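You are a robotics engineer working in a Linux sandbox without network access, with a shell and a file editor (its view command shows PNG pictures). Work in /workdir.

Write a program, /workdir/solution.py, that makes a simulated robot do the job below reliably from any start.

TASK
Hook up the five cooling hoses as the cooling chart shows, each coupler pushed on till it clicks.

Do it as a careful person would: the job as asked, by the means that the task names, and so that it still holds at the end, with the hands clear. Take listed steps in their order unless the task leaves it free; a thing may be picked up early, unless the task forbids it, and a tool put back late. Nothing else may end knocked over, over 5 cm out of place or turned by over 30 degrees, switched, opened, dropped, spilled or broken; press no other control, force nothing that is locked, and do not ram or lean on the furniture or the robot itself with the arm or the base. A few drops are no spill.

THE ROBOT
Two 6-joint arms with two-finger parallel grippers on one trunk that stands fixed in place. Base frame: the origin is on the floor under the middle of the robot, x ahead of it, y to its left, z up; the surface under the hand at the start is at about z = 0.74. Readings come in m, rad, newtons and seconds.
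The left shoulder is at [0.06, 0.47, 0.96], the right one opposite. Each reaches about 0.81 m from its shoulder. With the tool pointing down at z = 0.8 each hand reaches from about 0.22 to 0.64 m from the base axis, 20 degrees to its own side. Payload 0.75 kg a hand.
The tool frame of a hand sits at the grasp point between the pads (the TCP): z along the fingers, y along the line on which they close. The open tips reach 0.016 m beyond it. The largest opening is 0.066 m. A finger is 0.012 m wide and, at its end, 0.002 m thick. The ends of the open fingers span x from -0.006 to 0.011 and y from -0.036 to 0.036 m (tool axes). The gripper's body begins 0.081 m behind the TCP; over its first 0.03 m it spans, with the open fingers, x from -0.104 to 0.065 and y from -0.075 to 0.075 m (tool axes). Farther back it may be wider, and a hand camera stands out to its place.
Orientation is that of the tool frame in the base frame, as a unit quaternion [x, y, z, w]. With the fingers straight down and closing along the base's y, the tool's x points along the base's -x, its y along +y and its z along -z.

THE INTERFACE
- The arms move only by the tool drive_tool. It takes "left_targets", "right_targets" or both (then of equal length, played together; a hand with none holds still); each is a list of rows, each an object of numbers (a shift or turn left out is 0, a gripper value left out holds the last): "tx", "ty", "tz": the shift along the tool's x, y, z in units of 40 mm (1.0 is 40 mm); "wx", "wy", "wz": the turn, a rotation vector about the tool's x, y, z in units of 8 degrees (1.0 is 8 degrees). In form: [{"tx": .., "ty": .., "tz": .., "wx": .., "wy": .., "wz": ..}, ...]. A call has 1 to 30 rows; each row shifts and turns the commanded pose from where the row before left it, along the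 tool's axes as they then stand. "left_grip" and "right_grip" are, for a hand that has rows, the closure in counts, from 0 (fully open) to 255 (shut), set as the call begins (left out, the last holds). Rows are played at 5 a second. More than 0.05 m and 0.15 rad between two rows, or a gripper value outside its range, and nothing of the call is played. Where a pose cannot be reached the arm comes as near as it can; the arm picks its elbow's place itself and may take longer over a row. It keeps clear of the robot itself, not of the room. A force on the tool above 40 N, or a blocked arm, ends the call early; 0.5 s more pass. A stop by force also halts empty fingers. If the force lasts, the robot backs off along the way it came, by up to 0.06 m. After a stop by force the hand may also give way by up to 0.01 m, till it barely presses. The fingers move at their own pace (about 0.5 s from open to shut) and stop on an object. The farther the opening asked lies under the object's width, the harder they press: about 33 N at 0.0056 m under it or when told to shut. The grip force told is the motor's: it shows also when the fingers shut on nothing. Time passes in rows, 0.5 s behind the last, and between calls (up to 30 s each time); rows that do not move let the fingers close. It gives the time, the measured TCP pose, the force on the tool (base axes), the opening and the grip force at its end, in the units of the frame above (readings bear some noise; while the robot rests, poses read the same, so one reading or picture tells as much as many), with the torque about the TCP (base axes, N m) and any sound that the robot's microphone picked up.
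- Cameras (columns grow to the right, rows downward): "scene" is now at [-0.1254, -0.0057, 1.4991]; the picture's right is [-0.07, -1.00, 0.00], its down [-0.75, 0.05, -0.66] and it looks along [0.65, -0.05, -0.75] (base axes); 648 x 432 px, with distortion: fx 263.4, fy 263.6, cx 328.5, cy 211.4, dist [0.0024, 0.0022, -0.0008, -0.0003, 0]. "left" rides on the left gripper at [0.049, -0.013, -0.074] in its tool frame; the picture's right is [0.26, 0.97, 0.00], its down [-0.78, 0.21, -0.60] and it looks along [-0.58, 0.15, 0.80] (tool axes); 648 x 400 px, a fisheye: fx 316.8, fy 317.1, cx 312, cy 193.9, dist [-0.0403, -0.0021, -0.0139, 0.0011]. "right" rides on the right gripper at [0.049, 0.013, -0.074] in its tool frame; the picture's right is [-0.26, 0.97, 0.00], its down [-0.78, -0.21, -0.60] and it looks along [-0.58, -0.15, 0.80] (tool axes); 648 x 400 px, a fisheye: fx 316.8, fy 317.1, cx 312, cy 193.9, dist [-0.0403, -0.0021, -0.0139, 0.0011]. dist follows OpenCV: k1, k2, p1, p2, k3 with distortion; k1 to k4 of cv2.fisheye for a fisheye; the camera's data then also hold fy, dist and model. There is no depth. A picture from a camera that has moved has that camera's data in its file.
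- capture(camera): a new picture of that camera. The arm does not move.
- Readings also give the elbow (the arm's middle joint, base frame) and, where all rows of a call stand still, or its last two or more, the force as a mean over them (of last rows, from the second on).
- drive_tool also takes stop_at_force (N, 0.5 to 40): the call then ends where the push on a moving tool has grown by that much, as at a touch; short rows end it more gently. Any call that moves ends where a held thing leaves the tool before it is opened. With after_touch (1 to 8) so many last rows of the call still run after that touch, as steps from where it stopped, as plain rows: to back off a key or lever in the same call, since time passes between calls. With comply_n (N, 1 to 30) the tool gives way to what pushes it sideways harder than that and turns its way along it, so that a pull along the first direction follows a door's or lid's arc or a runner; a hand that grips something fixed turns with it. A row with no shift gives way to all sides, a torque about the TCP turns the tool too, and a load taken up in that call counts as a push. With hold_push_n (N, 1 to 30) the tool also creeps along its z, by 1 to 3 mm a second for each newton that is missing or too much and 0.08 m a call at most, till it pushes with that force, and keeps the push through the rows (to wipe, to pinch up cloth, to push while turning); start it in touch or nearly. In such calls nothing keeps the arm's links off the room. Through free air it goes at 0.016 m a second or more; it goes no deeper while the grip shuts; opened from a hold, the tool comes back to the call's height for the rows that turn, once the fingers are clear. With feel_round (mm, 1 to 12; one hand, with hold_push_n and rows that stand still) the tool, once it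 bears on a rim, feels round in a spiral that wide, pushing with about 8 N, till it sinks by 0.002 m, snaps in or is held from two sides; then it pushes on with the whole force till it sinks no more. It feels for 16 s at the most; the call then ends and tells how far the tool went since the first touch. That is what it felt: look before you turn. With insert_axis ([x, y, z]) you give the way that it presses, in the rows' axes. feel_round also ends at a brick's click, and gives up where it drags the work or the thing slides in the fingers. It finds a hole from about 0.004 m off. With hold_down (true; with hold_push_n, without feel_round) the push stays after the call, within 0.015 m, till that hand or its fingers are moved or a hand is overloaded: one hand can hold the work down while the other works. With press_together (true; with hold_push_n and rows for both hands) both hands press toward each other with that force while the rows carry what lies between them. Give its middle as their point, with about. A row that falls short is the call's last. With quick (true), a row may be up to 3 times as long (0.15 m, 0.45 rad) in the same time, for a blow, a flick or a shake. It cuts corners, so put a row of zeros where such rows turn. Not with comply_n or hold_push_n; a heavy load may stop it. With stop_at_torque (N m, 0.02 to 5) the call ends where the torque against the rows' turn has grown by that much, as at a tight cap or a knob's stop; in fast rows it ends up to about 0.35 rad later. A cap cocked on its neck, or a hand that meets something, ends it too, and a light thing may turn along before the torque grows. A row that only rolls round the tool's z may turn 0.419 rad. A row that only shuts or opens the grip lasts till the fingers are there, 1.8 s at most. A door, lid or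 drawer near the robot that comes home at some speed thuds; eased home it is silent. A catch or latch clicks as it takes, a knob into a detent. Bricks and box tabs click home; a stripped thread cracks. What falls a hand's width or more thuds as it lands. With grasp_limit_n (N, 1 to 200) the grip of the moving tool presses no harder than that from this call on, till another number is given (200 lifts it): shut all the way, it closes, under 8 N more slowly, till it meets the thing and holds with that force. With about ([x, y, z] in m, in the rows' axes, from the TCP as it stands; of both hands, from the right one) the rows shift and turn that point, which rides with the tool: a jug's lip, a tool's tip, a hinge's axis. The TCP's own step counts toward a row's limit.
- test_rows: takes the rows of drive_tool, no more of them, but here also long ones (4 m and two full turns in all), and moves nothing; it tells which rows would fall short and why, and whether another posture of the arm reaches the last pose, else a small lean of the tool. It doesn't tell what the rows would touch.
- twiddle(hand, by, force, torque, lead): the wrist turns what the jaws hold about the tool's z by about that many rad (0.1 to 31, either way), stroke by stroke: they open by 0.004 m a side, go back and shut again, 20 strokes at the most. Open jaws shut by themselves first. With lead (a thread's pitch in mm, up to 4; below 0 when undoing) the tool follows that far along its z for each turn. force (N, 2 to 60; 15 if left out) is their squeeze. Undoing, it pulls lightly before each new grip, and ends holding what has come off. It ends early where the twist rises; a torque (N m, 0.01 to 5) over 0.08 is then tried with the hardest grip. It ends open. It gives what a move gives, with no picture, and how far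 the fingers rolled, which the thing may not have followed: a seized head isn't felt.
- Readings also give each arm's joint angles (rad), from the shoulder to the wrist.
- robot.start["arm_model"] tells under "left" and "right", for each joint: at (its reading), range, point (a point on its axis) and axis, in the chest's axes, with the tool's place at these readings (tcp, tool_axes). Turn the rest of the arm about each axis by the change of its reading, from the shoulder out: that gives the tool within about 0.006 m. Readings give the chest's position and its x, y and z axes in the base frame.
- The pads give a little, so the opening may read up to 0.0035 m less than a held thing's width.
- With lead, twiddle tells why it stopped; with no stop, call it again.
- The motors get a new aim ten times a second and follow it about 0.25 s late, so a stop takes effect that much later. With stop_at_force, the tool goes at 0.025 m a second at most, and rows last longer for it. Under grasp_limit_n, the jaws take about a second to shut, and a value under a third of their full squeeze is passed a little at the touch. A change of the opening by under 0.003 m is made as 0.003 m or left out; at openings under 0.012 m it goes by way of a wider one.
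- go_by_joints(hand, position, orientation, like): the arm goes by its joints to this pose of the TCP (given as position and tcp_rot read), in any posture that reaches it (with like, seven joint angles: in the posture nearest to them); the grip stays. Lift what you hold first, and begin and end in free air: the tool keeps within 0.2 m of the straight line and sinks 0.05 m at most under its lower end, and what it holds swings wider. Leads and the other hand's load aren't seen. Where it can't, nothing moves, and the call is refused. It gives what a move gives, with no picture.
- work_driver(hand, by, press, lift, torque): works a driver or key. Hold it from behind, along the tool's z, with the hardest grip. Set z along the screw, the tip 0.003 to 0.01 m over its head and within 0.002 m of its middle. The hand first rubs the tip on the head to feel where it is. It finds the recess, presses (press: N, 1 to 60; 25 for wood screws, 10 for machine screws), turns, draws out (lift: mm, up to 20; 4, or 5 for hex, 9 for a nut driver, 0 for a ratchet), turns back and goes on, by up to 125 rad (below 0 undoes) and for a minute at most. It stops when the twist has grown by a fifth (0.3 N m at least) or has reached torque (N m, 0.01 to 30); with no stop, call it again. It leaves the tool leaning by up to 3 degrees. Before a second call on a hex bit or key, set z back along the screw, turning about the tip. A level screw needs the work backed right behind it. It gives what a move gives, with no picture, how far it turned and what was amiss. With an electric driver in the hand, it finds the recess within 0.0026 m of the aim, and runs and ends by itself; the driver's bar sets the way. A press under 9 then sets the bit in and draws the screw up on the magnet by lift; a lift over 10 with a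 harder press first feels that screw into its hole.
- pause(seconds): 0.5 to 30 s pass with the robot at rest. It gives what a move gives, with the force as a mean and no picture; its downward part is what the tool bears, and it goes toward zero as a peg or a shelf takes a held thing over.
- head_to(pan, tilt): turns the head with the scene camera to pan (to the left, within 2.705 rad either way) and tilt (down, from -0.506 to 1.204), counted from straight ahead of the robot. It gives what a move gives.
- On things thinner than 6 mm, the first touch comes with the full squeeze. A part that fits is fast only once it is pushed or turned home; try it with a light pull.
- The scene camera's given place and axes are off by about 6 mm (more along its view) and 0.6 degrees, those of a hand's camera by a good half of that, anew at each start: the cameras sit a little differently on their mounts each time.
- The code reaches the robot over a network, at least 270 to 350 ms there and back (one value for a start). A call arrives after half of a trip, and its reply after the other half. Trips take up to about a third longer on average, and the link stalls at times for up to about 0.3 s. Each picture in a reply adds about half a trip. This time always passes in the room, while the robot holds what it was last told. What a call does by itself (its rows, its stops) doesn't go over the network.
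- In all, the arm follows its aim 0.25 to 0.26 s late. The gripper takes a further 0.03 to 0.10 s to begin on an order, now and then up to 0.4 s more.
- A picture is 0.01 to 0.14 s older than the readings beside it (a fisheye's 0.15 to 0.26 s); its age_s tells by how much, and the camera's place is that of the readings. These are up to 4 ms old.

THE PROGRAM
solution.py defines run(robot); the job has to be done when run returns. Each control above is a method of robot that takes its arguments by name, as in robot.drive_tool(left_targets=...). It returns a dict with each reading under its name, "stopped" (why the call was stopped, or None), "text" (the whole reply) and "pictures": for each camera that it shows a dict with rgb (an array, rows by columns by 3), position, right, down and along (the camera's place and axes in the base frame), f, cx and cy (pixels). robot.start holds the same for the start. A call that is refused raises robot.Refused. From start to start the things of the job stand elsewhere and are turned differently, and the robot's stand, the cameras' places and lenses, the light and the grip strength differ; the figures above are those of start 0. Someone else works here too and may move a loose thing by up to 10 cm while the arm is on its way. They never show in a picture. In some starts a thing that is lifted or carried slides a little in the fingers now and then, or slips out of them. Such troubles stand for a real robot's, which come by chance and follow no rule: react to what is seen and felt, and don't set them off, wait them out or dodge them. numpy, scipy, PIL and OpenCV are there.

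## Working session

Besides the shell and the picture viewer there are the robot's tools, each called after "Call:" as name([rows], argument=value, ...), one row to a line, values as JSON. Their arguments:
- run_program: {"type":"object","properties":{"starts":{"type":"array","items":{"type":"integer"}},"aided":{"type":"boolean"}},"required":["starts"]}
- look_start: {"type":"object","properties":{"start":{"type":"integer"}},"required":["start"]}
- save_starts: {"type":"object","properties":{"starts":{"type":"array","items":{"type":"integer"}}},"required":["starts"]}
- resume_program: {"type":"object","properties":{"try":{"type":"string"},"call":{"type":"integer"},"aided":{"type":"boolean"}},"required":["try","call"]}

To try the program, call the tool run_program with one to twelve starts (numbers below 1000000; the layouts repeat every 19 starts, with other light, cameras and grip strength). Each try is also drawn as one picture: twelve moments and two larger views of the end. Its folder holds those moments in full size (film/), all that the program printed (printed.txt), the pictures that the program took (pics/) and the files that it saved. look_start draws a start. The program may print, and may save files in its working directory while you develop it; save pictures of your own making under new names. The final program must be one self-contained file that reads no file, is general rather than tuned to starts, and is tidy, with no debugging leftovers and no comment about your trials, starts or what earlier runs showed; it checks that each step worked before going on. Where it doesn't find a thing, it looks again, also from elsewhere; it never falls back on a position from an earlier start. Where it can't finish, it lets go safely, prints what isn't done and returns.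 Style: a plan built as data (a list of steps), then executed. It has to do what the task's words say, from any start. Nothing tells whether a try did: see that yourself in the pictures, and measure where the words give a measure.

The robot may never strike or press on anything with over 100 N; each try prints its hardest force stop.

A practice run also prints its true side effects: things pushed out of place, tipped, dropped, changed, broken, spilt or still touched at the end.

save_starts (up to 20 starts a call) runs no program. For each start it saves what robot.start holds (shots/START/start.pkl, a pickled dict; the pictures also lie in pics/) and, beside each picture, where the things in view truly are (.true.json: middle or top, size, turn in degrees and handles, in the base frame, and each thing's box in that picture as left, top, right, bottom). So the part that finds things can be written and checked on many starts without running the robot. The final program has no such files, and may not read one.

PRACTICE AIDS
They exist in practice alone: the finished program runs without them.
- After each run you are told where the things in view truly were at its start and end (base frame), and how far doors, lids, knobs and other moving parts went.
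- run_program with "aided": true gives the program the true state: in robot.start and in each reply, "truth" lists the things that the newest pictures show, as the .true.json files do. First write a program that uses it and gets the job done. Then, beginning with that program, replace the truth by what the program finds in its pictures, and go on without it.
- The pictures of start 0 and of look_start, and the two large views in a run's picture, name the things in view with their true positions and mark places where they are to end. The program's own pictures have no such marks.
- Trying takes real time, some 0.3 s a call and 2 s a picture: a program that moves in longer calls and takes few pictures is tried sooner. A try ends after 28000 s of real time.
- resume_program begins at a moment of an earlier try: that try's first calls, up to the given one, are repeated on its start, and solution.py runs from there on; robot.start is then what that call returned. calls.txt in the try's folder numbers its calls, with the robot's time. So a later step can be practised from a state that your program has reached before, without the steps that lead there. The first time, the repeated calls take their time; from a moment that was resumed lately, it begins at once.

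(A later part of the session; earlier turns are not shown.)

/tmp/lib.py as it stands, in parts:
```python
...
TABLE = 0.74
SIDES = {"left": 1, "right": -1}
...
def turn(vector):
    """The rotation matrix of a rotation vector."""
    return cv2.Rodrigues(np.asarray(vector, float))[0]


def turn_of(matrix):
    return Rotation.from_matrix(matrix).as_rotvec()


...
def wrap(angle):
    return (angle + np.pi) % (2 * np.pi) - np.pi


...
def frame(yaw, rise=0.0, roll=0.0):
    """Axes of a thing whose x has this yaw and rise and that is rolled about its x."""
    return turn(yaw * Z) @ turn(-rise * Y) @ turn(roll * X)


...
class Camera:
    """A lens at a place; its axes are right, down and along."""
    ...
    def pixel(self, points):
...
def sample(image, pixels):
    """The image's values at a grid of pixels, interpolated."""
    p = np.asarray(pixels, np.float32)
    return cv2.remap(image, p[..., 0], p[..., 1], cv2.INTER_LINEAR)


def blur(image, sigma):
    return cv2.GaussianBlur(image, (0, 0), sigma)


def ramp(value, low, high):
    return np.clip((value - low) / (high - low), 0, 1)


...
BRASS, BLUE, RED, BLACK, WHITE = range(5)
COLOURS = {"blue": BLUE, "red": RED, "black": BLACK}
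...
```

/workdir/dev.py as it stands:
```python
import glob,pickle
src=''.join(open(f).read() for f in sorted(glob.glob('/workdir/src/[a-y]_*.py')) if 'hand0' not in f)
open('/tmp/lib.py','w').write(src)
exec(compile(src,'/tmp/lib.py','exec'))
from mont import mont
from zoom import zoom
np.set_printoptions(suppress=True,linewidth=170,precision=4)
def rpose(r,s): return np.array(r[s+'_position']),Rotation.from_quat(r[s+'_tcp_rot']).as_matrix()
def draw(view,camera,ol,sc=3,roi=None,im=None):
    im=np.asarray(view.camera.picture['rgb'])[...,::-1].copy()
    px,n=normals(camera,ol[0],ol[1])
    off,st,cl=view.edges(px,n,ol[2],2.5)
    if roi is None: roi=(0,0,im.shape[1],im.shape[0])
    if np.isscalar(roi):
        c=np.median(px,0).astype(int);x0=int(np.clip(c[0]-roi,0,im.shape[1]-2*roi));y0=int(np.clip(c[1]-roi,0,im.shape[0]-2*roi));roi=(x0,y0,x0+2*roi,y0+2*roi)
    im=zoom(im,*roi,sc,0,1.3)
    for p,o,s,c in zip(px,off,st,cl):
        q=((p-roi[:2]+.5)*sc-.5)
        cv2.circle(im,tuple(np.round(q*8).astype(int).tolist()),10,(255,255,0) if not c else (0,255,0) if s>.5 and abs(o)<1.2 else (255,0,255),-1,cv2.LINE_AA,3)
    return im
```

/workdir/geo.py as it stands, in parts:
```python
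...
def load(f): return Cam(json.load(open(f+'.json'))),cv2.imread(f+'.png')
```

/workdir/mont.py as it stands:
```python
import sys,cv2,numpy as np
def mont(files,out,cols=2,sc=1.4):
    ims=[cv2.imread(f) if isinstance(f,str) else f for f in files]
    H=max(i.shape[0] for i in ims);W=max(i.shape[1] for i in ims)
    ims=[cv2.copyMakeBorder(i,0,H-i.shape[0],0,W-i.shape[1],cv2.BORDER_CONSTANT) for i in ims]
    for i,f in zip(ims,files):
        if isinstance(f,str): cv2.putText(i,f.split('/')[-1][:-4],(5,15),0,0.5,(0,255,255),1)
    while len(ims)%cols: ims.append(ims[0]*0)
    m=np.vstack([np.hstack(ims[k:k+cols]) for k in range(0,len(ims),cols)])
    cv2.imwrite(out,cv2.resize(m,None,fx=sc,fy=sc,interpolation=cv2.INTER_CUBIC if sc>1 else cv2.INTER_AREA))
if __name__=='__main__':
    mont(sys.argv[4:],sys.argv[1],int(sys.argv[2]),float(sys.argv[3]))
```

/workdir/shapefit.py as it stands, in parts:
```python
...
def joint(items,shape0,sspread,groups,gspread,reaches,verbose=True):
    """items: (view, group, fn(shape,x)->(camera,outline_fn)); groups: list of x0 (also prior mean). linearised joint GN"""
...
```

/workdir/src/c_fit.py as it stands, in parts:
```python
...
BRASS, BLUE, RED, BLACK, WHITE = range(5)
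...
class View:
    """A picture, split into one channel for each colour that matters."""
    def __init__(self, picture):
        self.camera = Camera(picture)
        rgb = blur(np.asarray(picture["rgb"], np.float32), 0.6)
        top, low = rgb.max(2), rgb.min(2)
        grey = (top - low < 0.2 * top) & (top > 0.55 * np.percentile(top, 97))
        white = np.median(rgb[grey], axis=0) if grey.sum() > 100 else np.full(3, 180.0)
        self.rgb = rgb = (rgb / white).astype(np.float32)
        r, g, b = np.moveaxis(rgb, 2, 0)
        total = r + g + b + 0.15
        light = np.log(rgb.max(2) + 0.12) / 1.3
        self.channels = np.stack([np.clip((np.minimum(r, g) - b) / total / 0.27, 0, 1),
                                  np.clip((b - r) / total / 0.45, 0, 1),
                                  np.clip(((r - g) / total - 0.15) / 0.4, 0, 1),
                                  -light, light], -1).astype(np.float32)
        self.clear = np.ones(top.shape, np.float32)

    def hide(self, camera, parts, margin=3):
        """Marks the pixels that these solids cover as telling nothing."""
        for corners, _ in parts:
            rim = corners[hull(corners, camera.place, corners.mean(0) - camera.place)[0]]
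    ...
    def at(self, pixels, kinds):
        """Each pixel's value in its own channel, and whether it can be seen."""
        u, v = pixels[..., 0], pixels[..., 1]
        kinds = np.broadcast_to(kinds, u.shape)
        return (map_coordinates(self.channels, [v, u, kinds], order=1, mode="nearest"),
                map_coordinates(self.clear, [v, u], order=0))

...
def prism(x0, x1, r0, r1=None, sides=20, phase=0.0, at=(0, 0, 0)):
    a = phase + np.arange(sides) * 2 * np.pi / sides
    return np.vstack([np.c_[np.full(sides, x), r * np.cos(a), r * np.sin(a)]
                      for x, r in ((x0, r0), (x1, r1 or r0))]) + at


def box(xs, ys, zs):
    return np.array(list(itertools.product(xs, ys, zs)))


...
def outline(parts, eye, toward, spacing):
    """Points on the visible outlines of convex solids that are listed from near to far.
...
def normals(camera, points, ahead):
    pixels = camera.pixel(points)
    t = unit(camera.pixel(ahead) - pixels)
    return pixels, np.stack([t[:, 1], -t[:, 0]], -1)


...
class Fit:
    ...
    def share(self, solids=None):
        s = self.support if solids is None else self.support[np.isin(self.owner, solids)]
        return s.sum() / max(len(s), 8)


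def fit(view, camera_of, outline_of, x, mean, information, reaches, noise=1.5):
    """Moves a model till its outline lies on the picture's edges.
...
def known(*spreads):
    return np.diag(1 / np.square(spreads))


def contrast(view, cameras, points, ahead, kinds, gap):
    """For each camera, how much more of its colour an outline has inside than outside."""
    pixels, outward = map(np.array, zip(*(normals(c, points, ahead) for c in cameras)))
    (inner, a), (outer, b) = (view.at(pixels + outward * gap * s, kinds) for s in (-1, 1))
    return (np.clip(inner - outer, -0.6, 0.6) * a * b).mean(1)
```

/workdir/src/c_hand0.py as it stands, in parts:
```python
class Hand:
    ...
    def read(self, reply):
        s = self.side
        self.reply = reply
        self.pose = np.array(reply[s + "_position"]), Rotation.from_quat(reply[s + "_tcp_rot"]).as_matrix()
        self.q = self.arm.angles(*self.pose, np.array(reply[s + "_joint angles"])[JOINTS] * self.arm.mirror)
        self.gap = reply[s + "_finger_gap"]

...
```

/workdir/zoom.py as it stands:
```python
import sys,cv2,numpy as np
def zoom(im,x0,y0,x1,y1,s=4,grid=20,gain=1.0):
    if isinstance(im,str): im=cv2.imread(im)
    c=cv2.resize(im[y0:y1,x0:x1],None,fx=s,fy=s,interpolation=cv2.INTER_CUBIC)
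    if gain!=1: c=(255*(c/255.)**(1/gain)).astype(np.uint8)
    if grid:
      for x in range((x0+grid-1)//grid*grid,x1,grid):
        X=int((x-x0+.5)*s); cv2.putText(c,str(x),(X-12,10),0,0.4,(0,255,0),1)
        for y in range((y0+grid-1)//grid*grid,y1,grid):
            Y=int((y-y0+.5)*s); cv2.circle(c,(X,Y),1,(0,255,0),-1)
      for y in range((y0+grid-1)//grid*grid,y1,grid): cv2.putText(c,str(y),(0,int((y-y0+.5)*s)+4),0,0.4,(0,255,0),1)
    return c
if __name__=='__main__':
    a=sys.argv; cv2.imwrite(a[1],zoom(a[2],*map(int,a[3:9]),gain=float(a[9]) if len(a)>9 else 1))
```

View /workdir/v/a.png

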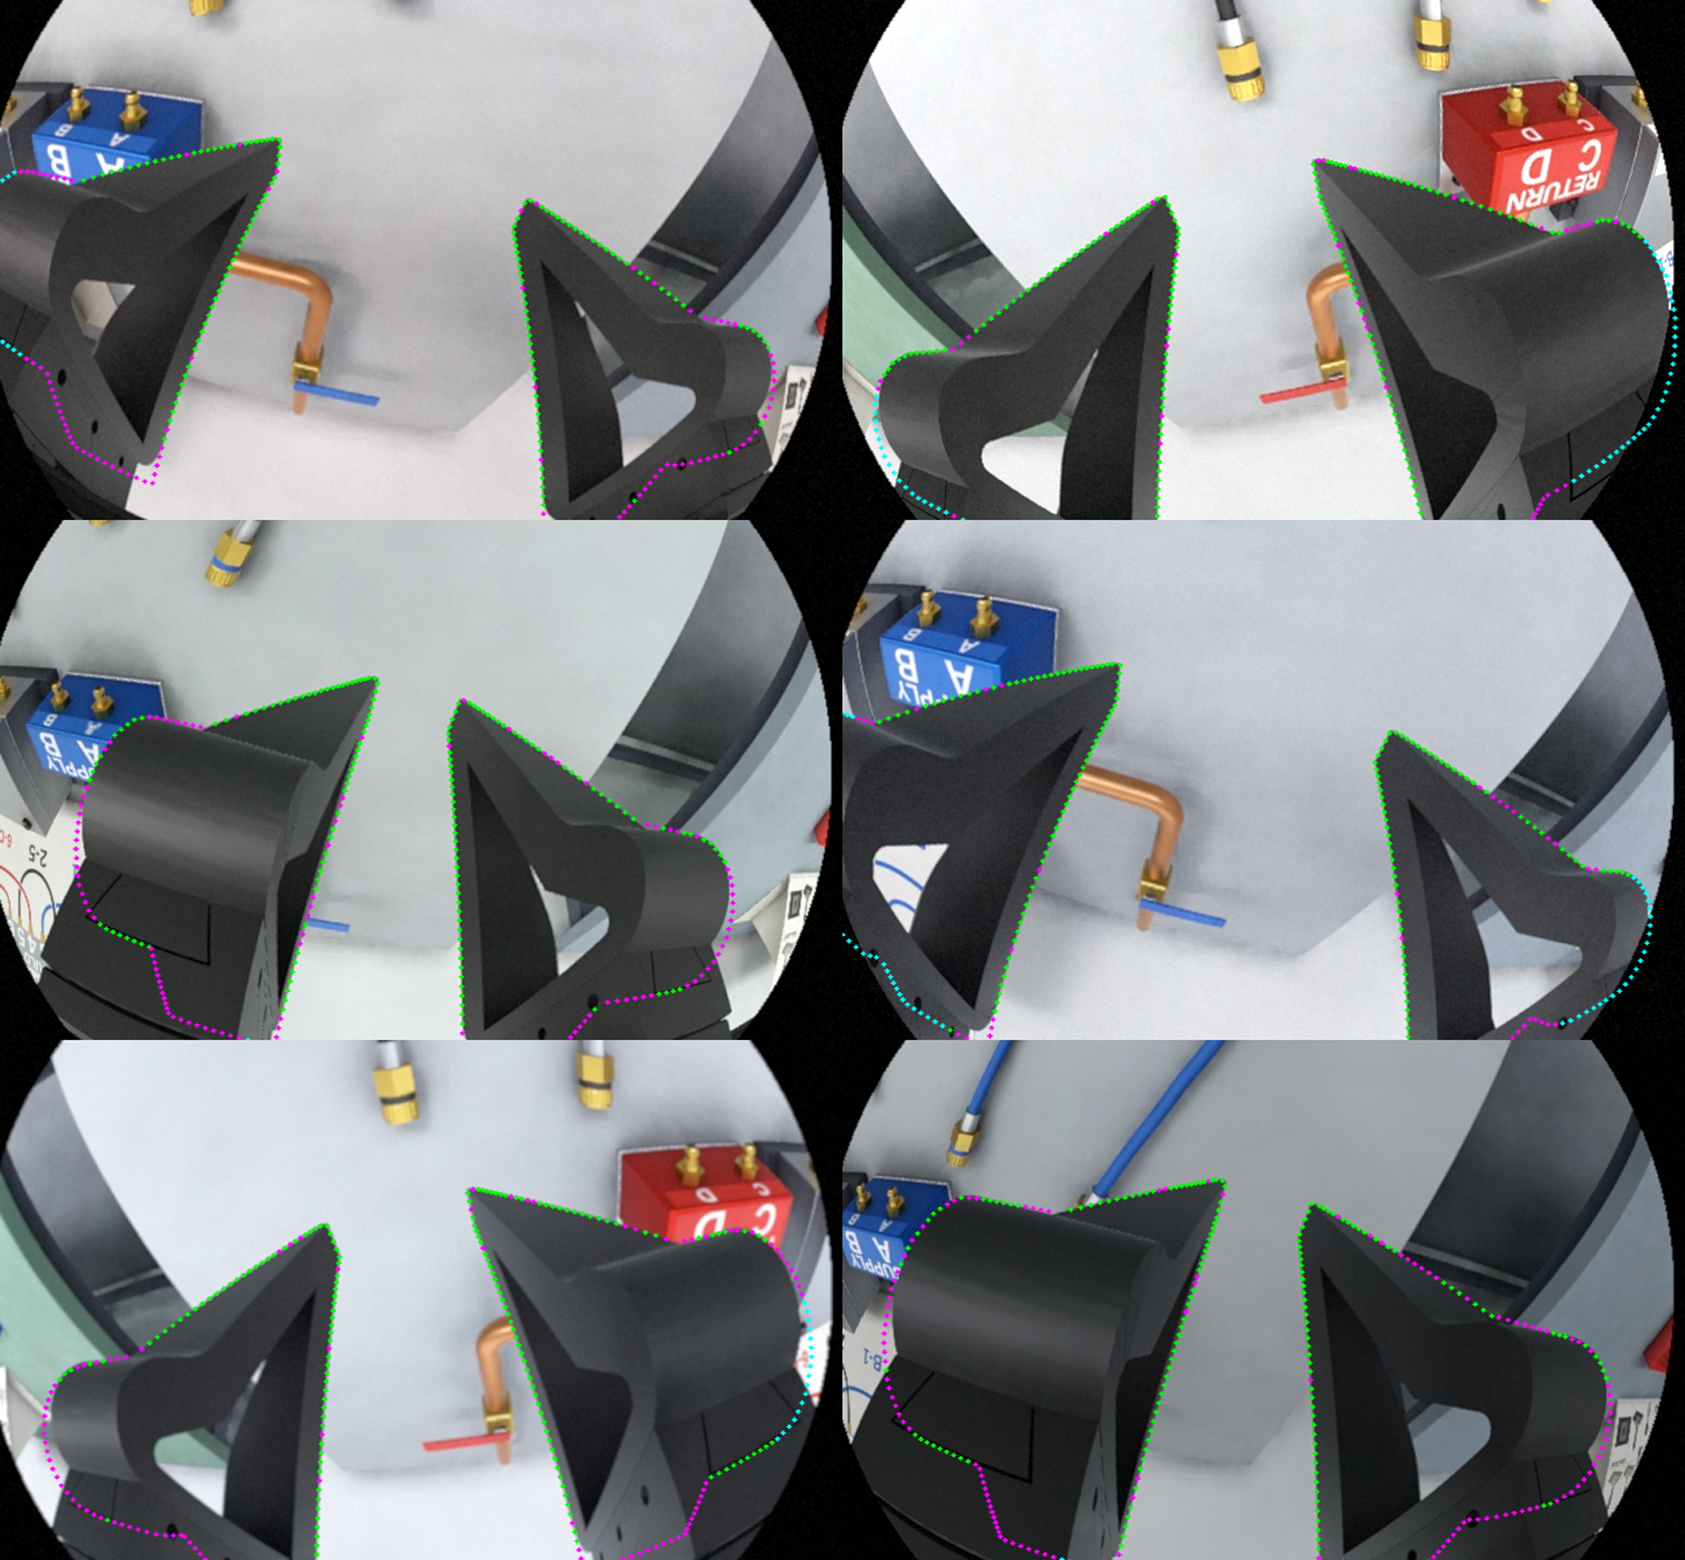

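```bash
cd /workdir && python - <<'EOF'
s=open('src/c_fit.py').read()
a=s.index('def contrast(')
s=s[:a]+'''def contrast(view, camera, points, ahead, kinds, gap):
    """For each of many placings of an outline, how much more of its colour it has inside than outside."""
    pixels, outward = normals(camera, points, ahead)
    (inner, a), (outer, b) = (view.at(pixels + outward * gap * s, kinds) for s in (-1, 1))
    return (np.clip(inner - outer, -0.6, 0.6) * a * b).mean(-1)
'''
s=s.replace("np.stack([t[:, 1], -t[:, 0]], -1)","np.stack([t[..., 1], -t[..., 0]], -1)")
s=s.replace('''        self.clear = np.ones(top.shape, np.float32)
''','''        self.clear = np.ones(top.shape, np.float32)
        if self.camera.fisheye:
            v, u = np.indices(top.shape)
            self.clear[np.hypot(u - self.camera.centre[0], v - self.camera.centre[1]) > 0.96 * self.camera.f[0]] = 0
''')
open('src/c_fit.py','w').write(s)
EOF
cat > src/d_models.py <<'EOF'


# ------------------------------------------------------------ shapes (metres)

def finger_parts(gap):
    """The fingers in the tool frame."""
    blade = np.array([[0.0095, 0, 0.016], [-0.0003, 0, 0.016], [0.0095, 0.002, 0.016], [-0.0003, 0.002, 0.016],
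                      [0.0218, 0.007, -0.045], [0.0218, 0.0285, -0.045],
                      [-0.0277, 0.0076, -0.06], [-0.0277, 0.0285, -0.06]])
    bulge = prism(0.01, 0.0261, 0.0123)[:, [1, 0, 2]] + [0.0163, 0, -0.0506]
    return [((v + Y * gap / 2) * [1, k, 1], BLACK) for k in (1, -1) for v in (bulge, blade)]


def palm_parts(gap):
    return [(box([-0.035, 0.022], [k * (gap / 2 + 0.007), k * 0.075], [-0.075, -0.055]), BLACK) for k in (1, -1)]


def mount_of(view, nominal, gap):
    """Where the hand's camera truly sits in the tool frame, from the outline of the fingers."""
    def camera_of(x):
        return nominal.at(nominal.place + x[:3], nominal.axes @ turn(x[3:]))

    def outline_of(eye):
        edge = outline(finger_parts(gap), eye, nominal.axes[:, 2], 0.02)
        return [a[edge[0][:, 2] > -0.052] for a in edge]

    fits = [fit(view, camera_of, outline_of, np.r_[nominal.axes[:, 2] * d, 0, 0, 0], np.zeros(6),
                known(*[0.004] * 3, *[0.004] * 3), (30, 20, 12, 8, 5, 3, 3)) for d in (-0.007, 0, 0.007)]
    best = max(fits, key=Fit.share)
    return camera_of(best.x), best.share()
EOF
cat > data.py <<'EOF'
import os
def mounts(D):
    out={}
    for side in SIDES:
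        L=[l for l in D['log'] if l['tag']=='fingers' and l['side']==side][:3]
        c=Camera(L[0]['reply']['pictures'][side]);p,R=L[0]['pose'];c=c.at(np.array([.0486,-.0133*SIDES[side],-.0739]),R.T@c.axes)
        out[side]=mount_of(View(L[1]['reply']['pictures'][side]),c,L[1]['gap'])[0]
    return out
def hview(l,M):
    v=View(l['reply']['pictures'][l['side']]);m=M[l['side']];v.hide(m,finger_parts(l['gap'])+palm_parts(l['gap']))
    p,R=l['pose'];v.camera=m.at(p+R@m.place,R@m.axes);v.camera.picture=l['reply']['pictures'][l['side']];return v
EOF
cat > t.py <<'EOF'
exec(open('dev.py').read())
import time
for s in (1,2,3,7):
    D=pickle.load(open(f'runs/013_start{s}/log.pkl','rb'))
    for side in SIDES:
        L=[l for l in D['log'] if l['tag']=='fingers' and l['side']==side][:3]
        c=Camera(L[0]['reply']['pictures'][side]);p,R=L[0]['pose'];c=c.at(np.array([.0486,-.0133*SIDES[side],-.0739]),R.T@c.axes)
        for l in L:
            t=time.time();m,sh=mount_of(View(l['reply']['pictures'][side]),c,l['gap']);print(s,side,l['gap'],(m.place-c.place)*1000,turn_of(c.axes.T@m.axes)*1000,round(sh,2),round(time.time()-t,2))
EOF
python t.py
```

```text
1 left 0.066 [ 2.7822  1.6863 -3.7669] [-0.6421  0.2222 -3.2833] 0.89 0.09
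1 left 0.035 [ 2.6591  1.7588 -3.7106] [ 0.8909 -0.001  -3.8328] 0.87 0.08
1 left 0.021 [ 2.6695  1.7973 -3.9134] [ 1.6363 -0.3074 -3.8983] 0.87 0.08
1 right 0.066 [ 0.2073 -0.1159  6.3287] [-0.9794  0.5789 -1.4914] 0.92 0.08
1 right 0.035 [ 0.0873 -0.0693  6.3179] [ 0.705  -0.2198 -0.6147] 0.89 0.08
1 right 0.021 [ 0.0027 -0.0539  6.488 ] [ 1.1086 -0.5258  0.5548] 0.84 0.08
2 left 0.0659 [ 1.843  -1.014  -2.6872] [-1.4332  1.3305 -1.4859] 0.86 0.08
2 left 0.0351 [ 1.8926 -0.9742 -2.959 ] [ 0.0268  0.7871 -1.1313] 0.89 0.08
2 left 0.021 [ 1.7928 -0.8872 -2.8959] [ 0.785   0.4062 -0.9319] 0.82 0.08
2 right 0.0659 [-3.1429  0.5725  2.2576] [ 0.3488 -1.8382 -4.402 ] 0.81 0.08
2 right 0.0351 [-3.0745  0.6027  2.3127] [-0.2107 -2.0229 -4.5846] 0.83 0.08
2 right 0.021 [-3.2793  0.6328  2.2445] [ 2.1261 -3.0676 -3.4933] 0.84 0.08
3 left 0.066 [-0.731  -0.1574  6.0558] [ 3.7189  1.8711 -1.6413] 0.87 0.08
3 left 0.035 [-0.8233 -0.069   5.9532] [ 5.9863  1.267  -1.6339] 0.85 0.08
3 left 0.0209 [-0.8282  0.0198  5.9738] [ 5.8958  0.5396 -1.2581] 0.8 0.08
3 right 0.066 [ 0.168  -0.1704  1.1185] [-1.7156  1.7527 -3.1751] 0.84 0.08
3 right 0.035 [-0.085  -0.1444  1.0315] [ 0.9048  0.5084 -2.2011] 0.83 0.08
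3 right 0.0209 [-0.3918 -0.1114  1.4247] [ 1.9354 -0.96   -0.9592] 0.76 0.08
7 left 0.066 [-4.1535 -1.1473 -0.5892] [ 1.8368  1.7797 -0.7791] 0.76 0.08
7 left 0.0351 [-4.046  -1.1248 -0.6573] [ 1.6611  1.4568 -0.0342] 0.82 0.08
7 left 0.0211 [-4.1113 -1.0829 -0.6458] [2.7087 1.4745 0.4658] 0.82 0.08
7 right 0.066 [-0.6297 -2.9566  4.6577] [-1.1998  1.7161  2.1235] 0.89 0.08
7 right 0.0351 [-0.5413 -2.8688  4.5312] [-1.3414  0.7636  3.2542] 0.83 0.08
7 right 0.0211 [-0.6966 -2.9331  4.7543] [0.0803 0.57   3.4951] 0.82 0.08
```

```bash
cd /workdir && cat > src/e_plan.py <<'EOF'


# ------------------------------------------------- couplers seen from above

LYING = TABLE + 0.0095      # height of a lying coupler's axis
CELL = 0.002


@dataclass
class Coupler:
    colour: int
    place: np.ndarray
    yaw: float
    score: float = 1.0
    rise: float = 0.0
    roll: float = 0.0

    @property
    def axes(self):
        return frame(self.yaw, self.rise, self.roll)

    def point(self, along):
        return self.place + self.axes[:, 0] * along


class Plan:
    """A view redrawn as a map of the table."""

    def __init__(self, view, low, high, level=LYING):
        self.low, self.level = np.array(low, float), level
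        self.grid = np.stack(np.meshgrid(np.arange(low[0], high[0], CELL), np.arange(low[1], high[1], CELL),
                                         [level], indexing="ij"), -1)[:, :, 0]
        pixels = view.camera.pixel(self.grid)
        self.clear = sample(view.clear, pixels) > 0.5
        self.rgb = sample(view.rgb, pixels)
        self.maps = np.stack([sample(np.ascontiguousarray(view.channels[..., k]), pixels) for k in range(4)], -1)
        light = self.rgb.max(2)
        ground = cv2.medianBlur(np.uint8(np.clip(light * 200, 0, 255)), 31) / 200 + 0.02
        self.maps[..., BLACK] = ramp(light / ground, 0.72, 0.35) * ramp(self.maps[..., :BLACK].max(2), 0.5, 0.2)
        self.maps *= self.clear[..., None]

    def at(self, layer, points):
        cells = (points[..., :2] - self.low) / CELL
        return map_coordinates(layer, [cells[..., 0], cells[..., 1]], order=1, output=np.float32)

    def couplers(self):
        """The couplers in view: brass bodies with a bare ferrule and a hose behind them."""
        brass = self.maps[..., BRASS]
        spots = self.grid[blur(brass, 2.0) > 0.25]
        if not len(spots):
            return []
        yaws = np.radians(np.arange(-180, 180, 7.5))
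        ways = np.array([frame(yaw)[:2, :2].T for yaw in yaws])

        def mean(layer, xs, ys):
            offsets = np.array(list(itertools.product(xs, ys))) / 1000 @ ways
            return self.at(layer, spots[:, None, None, :2] + offsets).mean(-1)

        body = (0.6 * mean(brass, (-7, -2, 3), (-6, 0, 6)) + 0.4 * mean(brass, (15, 19), (-5, 0, 5))
                - 0.3 * mean(brass, (-4, 6, 16), (-15, 15)) - 0.3 * mean(brass, (28,), (-5, 0, 5))
                - 0.5 * mean(brass, (-17, -21), (-2, 2)))
        scores = []
        for k in COLOURS.values():
            layer = self.maps[..., k]
            hose = np.clip(mean(layer, (-27, -32, -37, -43), (-2, 2))
                           - 0.5 * mean(layer, (-27, -35, -43), (-10, 10)), 0, 0.8)
            scores.append(np.sqrt(np.maximum(body, 0) * (hose + 0.05)) - 0.15 * mean(layer, (-15,), (-2, 2)))
        scores, found = np.array(scores), []
        while scores.max() > 0.3:
            k, i, j = np.unravel_index(scores.argmax(), scores.shape)
            found.append(Coupler(list(COLOURS.values())[k], spots[i].copy(), yaws[j], scores[k, i, j]))
            d = (spots - spots[i]) @ frame(yaws[j])
            scores[:, np.hypot(np.maximum(np.abs(d[:, 0] - 0.004) - 0.011, 0), d[:, 1]) < 0.014] = 0
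        return found
EOF
cat > t.py <<'EOF'
exec(open('dev.py').read())
import time
ims=[]
for s in range(10):
    r=pickle.load(open(f'runs/004_start{s}/log.pkl','rb'))[1]
    t=time.time();v=View(r['pictures']['scene']);P=Plan(v,(.2,-.6),(.62,.6));cs=P.couplers();t=time.time()-t
    T=[t for t in r['truth'] if 'coupler' in t['name']];tp=np.array([t['centre'] for t in T])
    out=[];ex=[]
    for c in cs:
        d=np.linalg.norm(tp[:,:2]-c.place[:2],axis=1);k=d.argmin()
        if d[k]<.03: out.append(np.r_[(c.place-tp[k])[:2]*1000,np.degrees(wrap(c.yaw-np.radians(T[k]['yaw']+90))),c.score,COLOURS[T[k]['name'].split()[0]]==c.colour])
        else: ex.append((c.place[:2].round(2).tolist(),round(float(c.score),2)))
    o=np.array(out);print(s,len(o),'mean',o.mean(0).round(1),'maxdev',np.abs(o-o.mean(0)).max(0).round(1),'minscore',o[:,3].min().round(2),ex,round(t,2))
    m=np.clip(P.maps[...,[1,0,2]]+P.maps[...,[0]]*[0,0,1]+P.maps[...,[3]]*.6,0,1)
    ims.append((m[::-1,::-1]*255).astype(np.uint8))
mont(ims,'v/a.png',2,1.4)
EOF
python t.py
```

```text
0 10 mean [ 3.1 -2.5 35.9  0.4  1. ] maxdev [  2.9   4.5 143.7   0.2   0. ] minscore 0.35 [([0.58, 0.12], 0.45), ([0.58, 0.17], 0.44), ([0.58, 0.23], 0.43), ([0.58, 0.07], 0.43), ([0.58, 0.02], 0.41), ([0.57, -0.04], 0.41), ([0.58, -0.19], 0.31)] 0.48
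1 10 mean [  4.6 -10.6  -0.2   0.5   1. ] maxdev [5.4 8.4 4.2 0.1 0. ] minscore 0.43 [([0.53, -0.14], 0.48), ([0.53, -0.09], 0.45), ([0.53, -0.04], 0.45), ([0.53, 0.07], 0.44), ([0.53, 0.11], 0.43), ([0.54, -0.31], 0.42), ([0.53, 0.02], 0.42), ([0.54, -0.25], 0.37), ([0.53, 0.28], 0.32), ([0.53, 0.23], 0.31)] 0.41
2 9 mean [21.1 11.   1.   0.5  1. ] maxdev [4.1 3.  4.  0.1 0. ] minscore 0.35 [([0.6, 0.1], 0.46), ([0.6, -0.07], 0.46), ([0.6, -0.17], 0.46), ([0.6, -0.02], 0.45), ([0.6, -0.12], 0.45), ([0.6, 0.04], 0.45), ([0.54, -0.17], 0.42), ([0.6, -0.28], 0.36), ([0.6, -0.32], 0.35), ([0.6, 0.19], 0.32)] 0.43
3 7 mean [13.9 -7.3  0.1  0.4  1. ] maxdev [4.1 3.3 2.6 0.2 0. ] minscore 0.3 [([0.54, -0.08], 0.41), ([0.55, -0.3], 0.4), ([0.54, -0.14], 0.4), ([0.54, 0.02], 0.39), ([0.54, -0.03], 0.39), ([0.54, 0.07], 0.37), ([0.48, -0.01], 0.37), ([0.55, -0.24], 0.36), ([0.54, 0.13], 0.35)] 0.33
4 5 mean [19.   8.2 -0.   0.4  1. ] maxdev [1.  8.8 4.5 0.2 0. ] minscore 0.3 [([0.54, 0.14], 0.38), ([0.55, 0.09], 0.37), ([0.55, -0.07], 0.36), ([0.55, -0.02], 0.35), ([0.55, -0.13], 0.35), ([0.56, -0.29], 0.32), ([0.55, -0.23], 0.32), ([0.55, 0.04], 0.31)] 0.37
5 10 mean [-1.   3.1 -3.4  0.4  1. ] maxdev [5.  4.9 5.4 0.2 0. ] minscore 0.36 [([0.57, -0.17], 0.47), ([0.58, 0.03], 0.47), ([0.57, -0.13], 0.45), ([0.57, -0.02], 0.45), ([0.58, -0.07], 0.44), ([0.57, 0.07], 0.44), ([0.58, -0.34], 0.38), ([0.58, -0.28], 0.37), ([0.58, 0.24], 0.36)] 0.43
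6 10 mean [11.6  5.2 -0.6  0.4  1. ] maxdev [2.4 3.2 3.6 0.2 0. ] minscore 0.32 [([0.59, -0.17], 0.42), ([0.59, -0.02], 0.41), ([0.59, -0.13], 0.41), ([0.59, 0.08], 0.4), ([0.59, -0.07], 0.39), ([0.59, 0.03], 0.39), ([0.59, -0.33], 0.37), ([0.59, -0.29], 0.35)] 0.37
7 9 mean [-3.2 -2.1 35.9  0.4  0.8] maxdev [ 10.2   7.1 130.1   0.2   0.8] minscore 0.3 [([0.57, -0.24], 0.45), ([0.57, -0.18], 0.42), ([0.57, 0.03], 0.42), ([0.57, -0.03], 0.42), ([0.57, -0.4], 0.41), ([0.57, -0.13], 0.41), ([0.57, -0.08], 0.39), ([0.57, -0.34], 0.36)] 0.36
8 10 mean [11.5 10.5  0.7  0.5  1. ] maxdev [2.5 2.5 3.8 0.1 0. ] minscore 0.44 [([0.59, 0.19], 0.51), ([0.59, 0.14], 0.49), ([0.59, 0.03], 0.48), ([0.58, 0.08], 0.47), ([0.59, -0.02], 0.46), ([0.58, -0.06], 0.45), ([0.59, 0.3], 0.4), ([0.59, 0.35], 0.37), ([0.59, -0.23], 0.34), ([0.59, -0.18], 0.32)] 0.42
9 10 mean [ 7.2 -7.9 -1.5  0.4  1. ] maxdev [4.8 4.1 4.5 0.2 0. ] minscore 0.35 [([0.53, -0.14], 0.46), ([0.53, -0.09], 0.44), ([0.53, -0.19], 0.44), ([0.53, 0.02], 0.42), ([0.53, -0.03], 0.41), ([0.53, 0.07], 0.41), ([0.54, -0.35], 0.37), ([0.53, -0.29], 0.32)] 0.39
```

View /workdir/v/a.png

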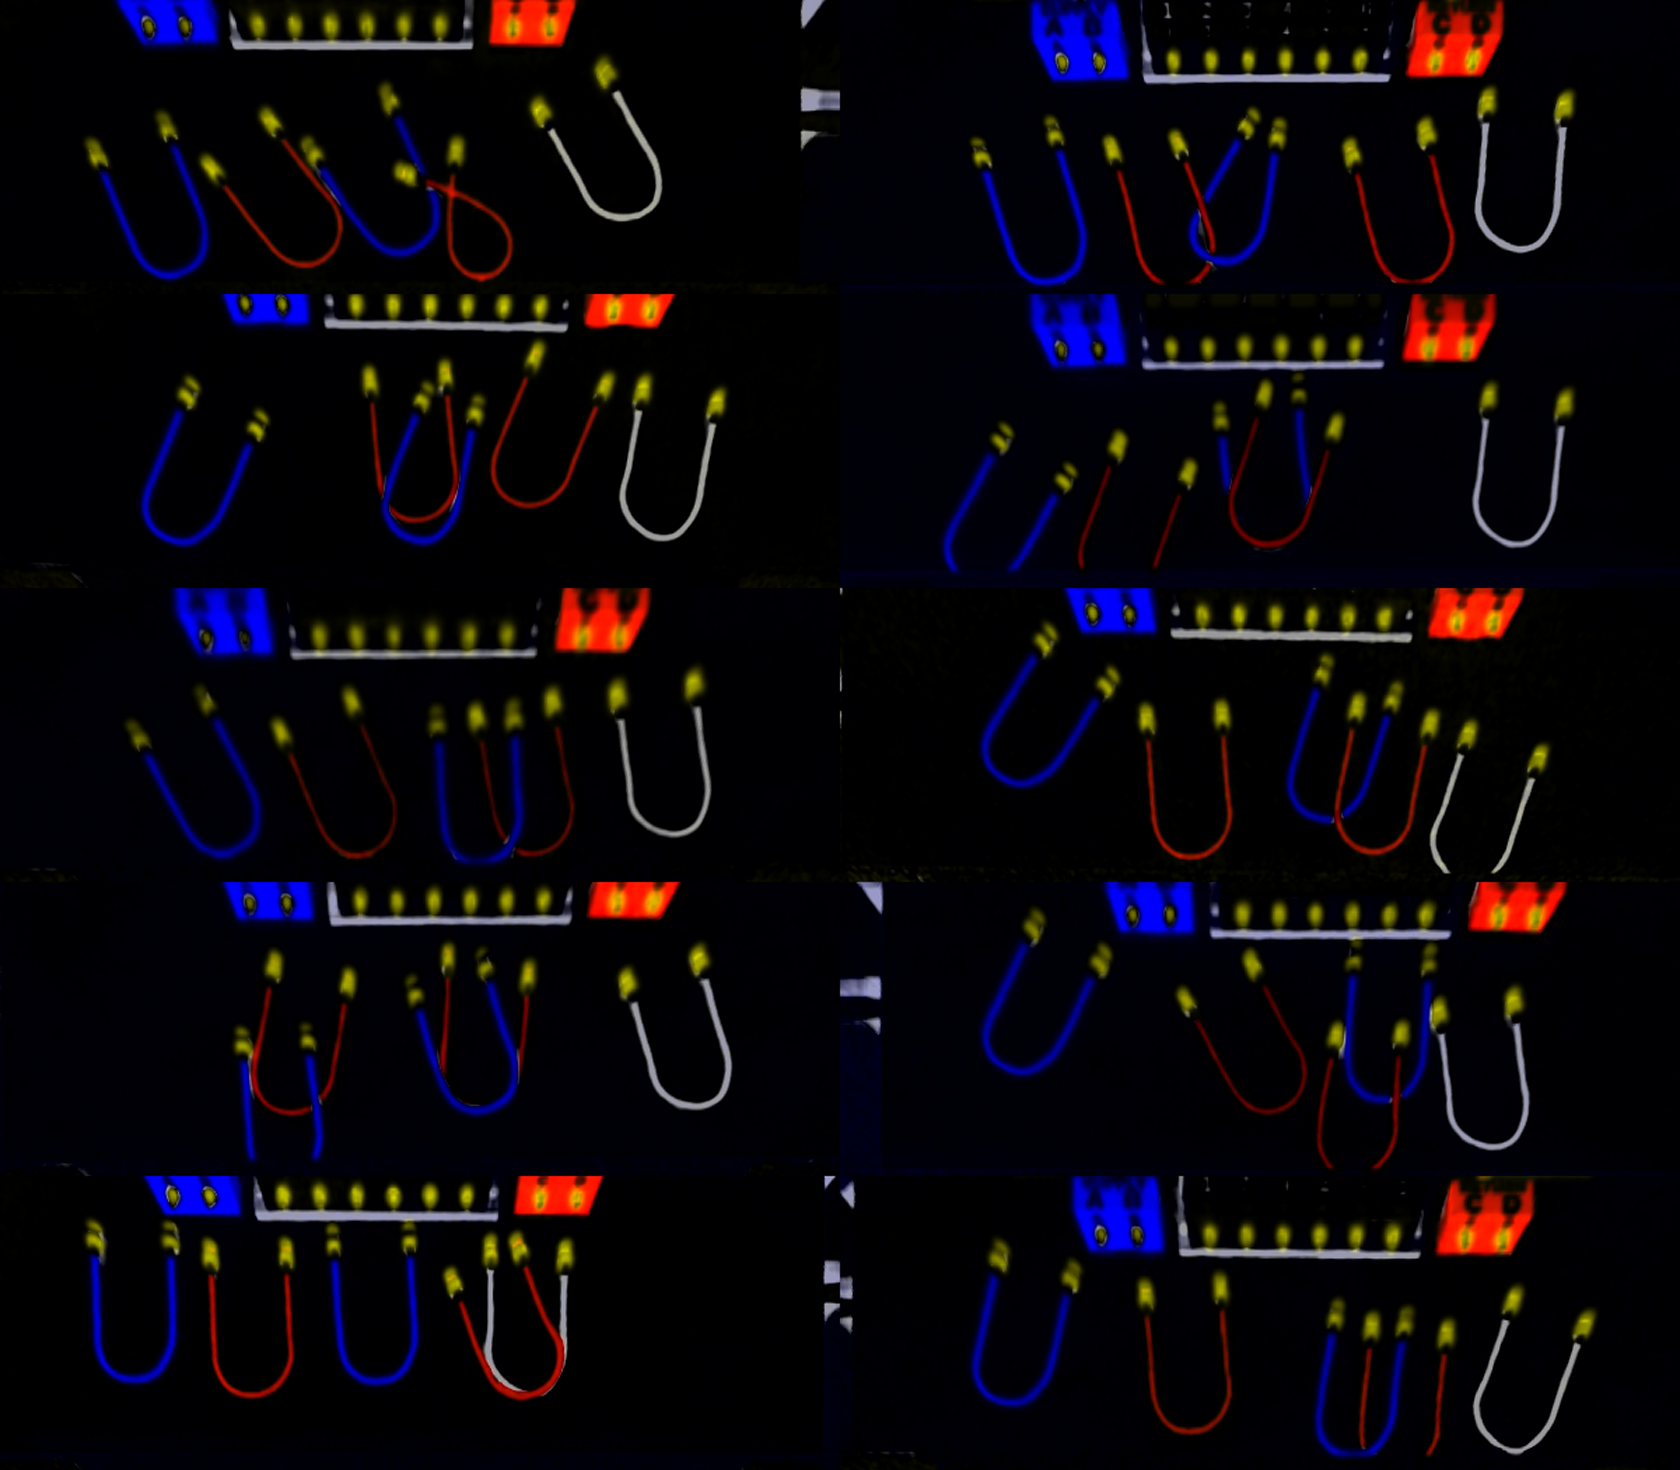

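```bash
cd /workdir && cat > t.py <<'EOF'
exec(open('shapefit.py').read());exec(open('data.py').read())
import time
YS=np.array([5.5,4.5,2.5,1.5,.5,-.5,-1.5,-2.5,-4.5,-5.5])*.05
def rparts(s,eye):
    hr,hx,sr,rr,rx,tx,br,lz,lw,px,pw,pz,bw,bz0,bz1,bd,az,bx=s
    P=[]
    for y in sorted(YS,key=lambda y:abs(y-eye[1])):
        if abs(y-eye[1])>2*abs(eye[0]) : continue
        at=(0,y,az)
        P+=[(prism(tx,tx+1e-4,br,at=at),BLACK),(np.vstack([prism(tx,rx,.0034,rr,at=at),prism(rx,-.014,rr,at=at)]),BRASS),(prism(-.014,hx,sr,at=at),BRASS),(prism(hx,0,hr,sides=6,phase=np.pi/2,at=at),BRASS)]
    P+=[(box([0],[-lw,lw],[lz,.089]),WHITE),(box([px],[-pw,pw],[0,pz]),BLACK)]
    B=[(box([bx,bd],[.25-bw,.25+bw],[bz0,bz1]),BLUE),(box([bx,bd],[-.25-bw,-.25+bw],[bz0,bz1]),RED),(box([0,.13],[-.154,.154],[0,.09]),None)]
    return P+sorted(B,key=lambda b:abs(b[0][:,1].mean()-eye[1]))
def rol(s,eye,sp=.012):
    P=rparts(s,eye);o=outline(P,eye,X,sp)
    big=np.array([np.ptp(p[0][:,1])>.05 for p in P])[o[3]]
    keep=(~big|(np.arange(len(big))%3==0))&~((o[2]==WHITE)&(o[0][:,2]>.085))
    return [a[keep] for a in o]
s0=np.array([.0098,-.005,.0042,.0048,-.019,-.021,.003,.068,.15,-.001,.1735,.0157,.054,.003,.069,.05,.045,0])
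items=[];groups=[];meta=[]
for s in (1,2,3,7):
    D=pickle.load(open(f'runs/013_start{s}/log.pkl','rb'));M=mounts(D)
    for l in D['log']:
        if l['tag']!='port': continue
        t0=time.time();v=hview(l,M);o=np.r_[l['rig'],TABLE];p=l['pose'][0]-o;c=v.camera.at(v.camera.place-o,v.camera.axes)
        def fn(sh,x,c=c,p=p):
            R=turn(x[3:]);return c.at(p+x[:3]+R@(c.place-p),R@c.axes),lambda eye:rol(sh,eye)
        ol=rol(s0,c.place,.03);best=[]
        sh=np.array(list(itertools.product((-.015,0,.015),np.arange(-.024,.025,.003),np.arange(-.024,.025,.003))))
        for roll in np.radians([-4,-2,0,2,4]):
            cam=fn(s0,np.r_[0,0,0,roll,0,0])[0]
            sc=contrast(v,cam,ol[0]-sh[:,None],ol[1]-sh[:,None],ol[2],3.5)
            best.append(np.r_[sh[sc.argmax()],roll,0,0])
        F=[fit(v,lambda x:fn(s0,x)[0],lambda e:rol(s0,e),x,np.zeros(6),known(*[.02]*3,*[.06]*3),(16,12,8,5,3,3)) for x in best]
        f=max(F,key=Fit.share);print(s,l['side'],l['port'],np.round(f.x[:3]*1000,1),np.degrees(f.x[3:]).round(1),np.round([g.share() for g in F],2),round(time.time()-t0,1))
        items.append((v,len(groups),fn));groups.append((f.x,np.zeros(6)));meta.append((s,l['side'],l['port'],p))
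ss=np.full(len(s0),.002);ss[-2]=1e-5
sh,xs=joint(items,s0,ss,groups,[.02]*3+[.06]*3,[6,4,3,3,3])
pickle.dump((sh,xs,meta),open('/tmp/rig.pkl','wb'))
ims=[]
for v,g,fn in items[::13]:
    cam,ol=fn(sh,xs[g]);ims.append(draw(v,cam,ol(cam.place),2,(100,40,560,340)))
mont(ims,'v/a.png',2,1)
EOF
python t.py > /tmp/o.txt; awk 'NR%4==1' /tmp/o.txt | head -18; tail -12 /tmp/o.txt
```

```text
1 left 0.275 [19.2 -5.7  3.8] [-0.1  3.3  2.4] [0.56 0.53 0.52 0.53 0.21] 0.5
1 left 0.125 [18.9 -5.3  0.9] [-0.4  2.1  1.9] [0.53 0.54 0.59 0.48 0.43] 0.7
1 left 0.025 [18.9 -5.3 -0.1] [0.  1.6 1.9] [0.48 0.46 0.53 0.2  0.17] 1.0
1 right -0.125 [ 13.7 -10.3   0.1] [ 1.8  2.4 -0.9] [0.18 0.37 0.55 0.38 0.56] 0.8
1 right -0.025 [13.4 -9.4 -1.3] [ 1.7  2.4 -0.6] [0.45 0.55 0.52 0.55 0.55] 1.0
2 left 0.275 [22.1  8.2  8. ] [3.3 2.9 1.7] [0.3  0.16 0.37 0.39 0.5 ] 0.5
2 left 0.025 [33.4 11.9  2.4] [ 0.9  1.  -2. ] [0.55 0.54 0.55 0.55 0.56] 0.9
2 right -0.275 [ 0.5 13.7 15.2] [ 3.3 -2.3  0. ] [0.29 0.35 0.3  0.39 0.36] 0.6
2 right -0.125 [27.9 11.4 -0.7] [ 0.5 -2.2 -2.3] [0.45 0.27 0.39 0.44 0.4 ] 0.9
3 left 0.275 [22.4  0.7  2.4] [-3.2  3.7  2.9] [0.47 0.47 0.23 0.21 0.2 ] 0.5
3 left 0.125 [20.9  0.  -0.2] [-3.   2.6  2.5] [0.59 0.6  0.58 0.57 0.46] 0.7
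3 left 0.025 [16.8 -2.3 -0.6] [-1.7  0.4  4. ] [0.59 0.56 0.58 0.54 0.31] 0.9
3 right -0.125 [23.  -3.5 10.4] [-4.3  0.5 -3.1] [0.33 0.19 0.21 0.32 0.16] 0.8
3 right -0.025 [19.6 -5.7  7.5] [-4.1 -1.5 -3.7] [0.32 0.3  0.26 0.21 0.17] 1.0
7 left 0.275 [0.6 2.1 0.7] [ 0.1 -0.6 -1.7] [0.45 0.47 0.49 0.47 0.47] 0.5
7 left 0.025 [-1.2  2.6  4.2] [-0.2  0.7 -0.6] [0.58 0.59 0.58 0.54 0.58] 0.9
7 right -0.275 [-3.6 10.9  2.5] [-0.8 -0.6  3.2] [0.44 0.55 0.51 0.43 0.22] 0.6
7 right -0.125 [-13.5  11.2   3.5] [-0.1 -0.9  3.3] [0.55 0.52 0.52 0.61 0.61] 0.9
7 right -0.125 [-1.1  8.9  2.9] [-0.5  0.6  3.6] [0.61 0.48 0.48 0.43 0.43] 0.9
7 right -0.125 [-11.6  16.8   7. ] [-2.1  0.6  0.3] [0.48 0.51 0.5  0.37 0.31] 0.9
7 right -0.125 [-13.5  11.2   3.5] [-0.1 -0.9  3.3] [0.55 0.52 0.52 0.61 0.61] 0.9
7 right -0.025 [-3.1 11.2  3.2] [-1.1  0.3  2.6] [0.36 0.39 0.47 0.41 0.11] 1.0
7 right -0.025 [ 4.3 12.2 -3.4] [-1.4 -0.2  2.1] [0.45 0.43 0.14 0.14 0.14] 1.0
7 right -0.025 [-9.  14.   4.1] [-1.5  0.4  0.7] [0.5  0.47 0.53 0.52 0.16] 1.0
6 0.323 [  9.09  -6.91   4.32   4.33 -18.08 -20.7    2.66  68.98 150.24   0.64 174.66  16.83  54.27   6.58  70.56  50.84  45.     0.9 ]
4 0.27 [  9.06  -7.18   4.18   4.43 -17.51 -20.62   2.66  68.64 150.21   0.88 174.94  16.73  54.33   6.71  70.69  50.71  45.     0.97]
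3 0.239 [  9.08  -7.17   3.76   4.4  -17.69 -20.6    2.64  68.53 150.24   0.95 174.97  16.67  54.32   6.7   70.53  51.05  45.     1.03]
3 0.23 [  9.07  -7.19   3.25   4.34 -17.8  -20.6    2.65  68.52 150.2    0.96 174.92  16.64  54.31   6.71  70.48  51.41  45.     1.03]
3 0.231 [  9.07  -7.17   3.28   4.32 -17.94 -20.58   2.65  68.5  150.2    1.   174.87  16.64  54.31   6.7   70.45  51.04  45.     1.06]
sd [0.03 0.14 0.83 0.07 0.37 0.1  0.03 0.06 0.16 0.16 0.26 0.06 0.12 0.15 0.29 1.12 0.01 0.22]
```

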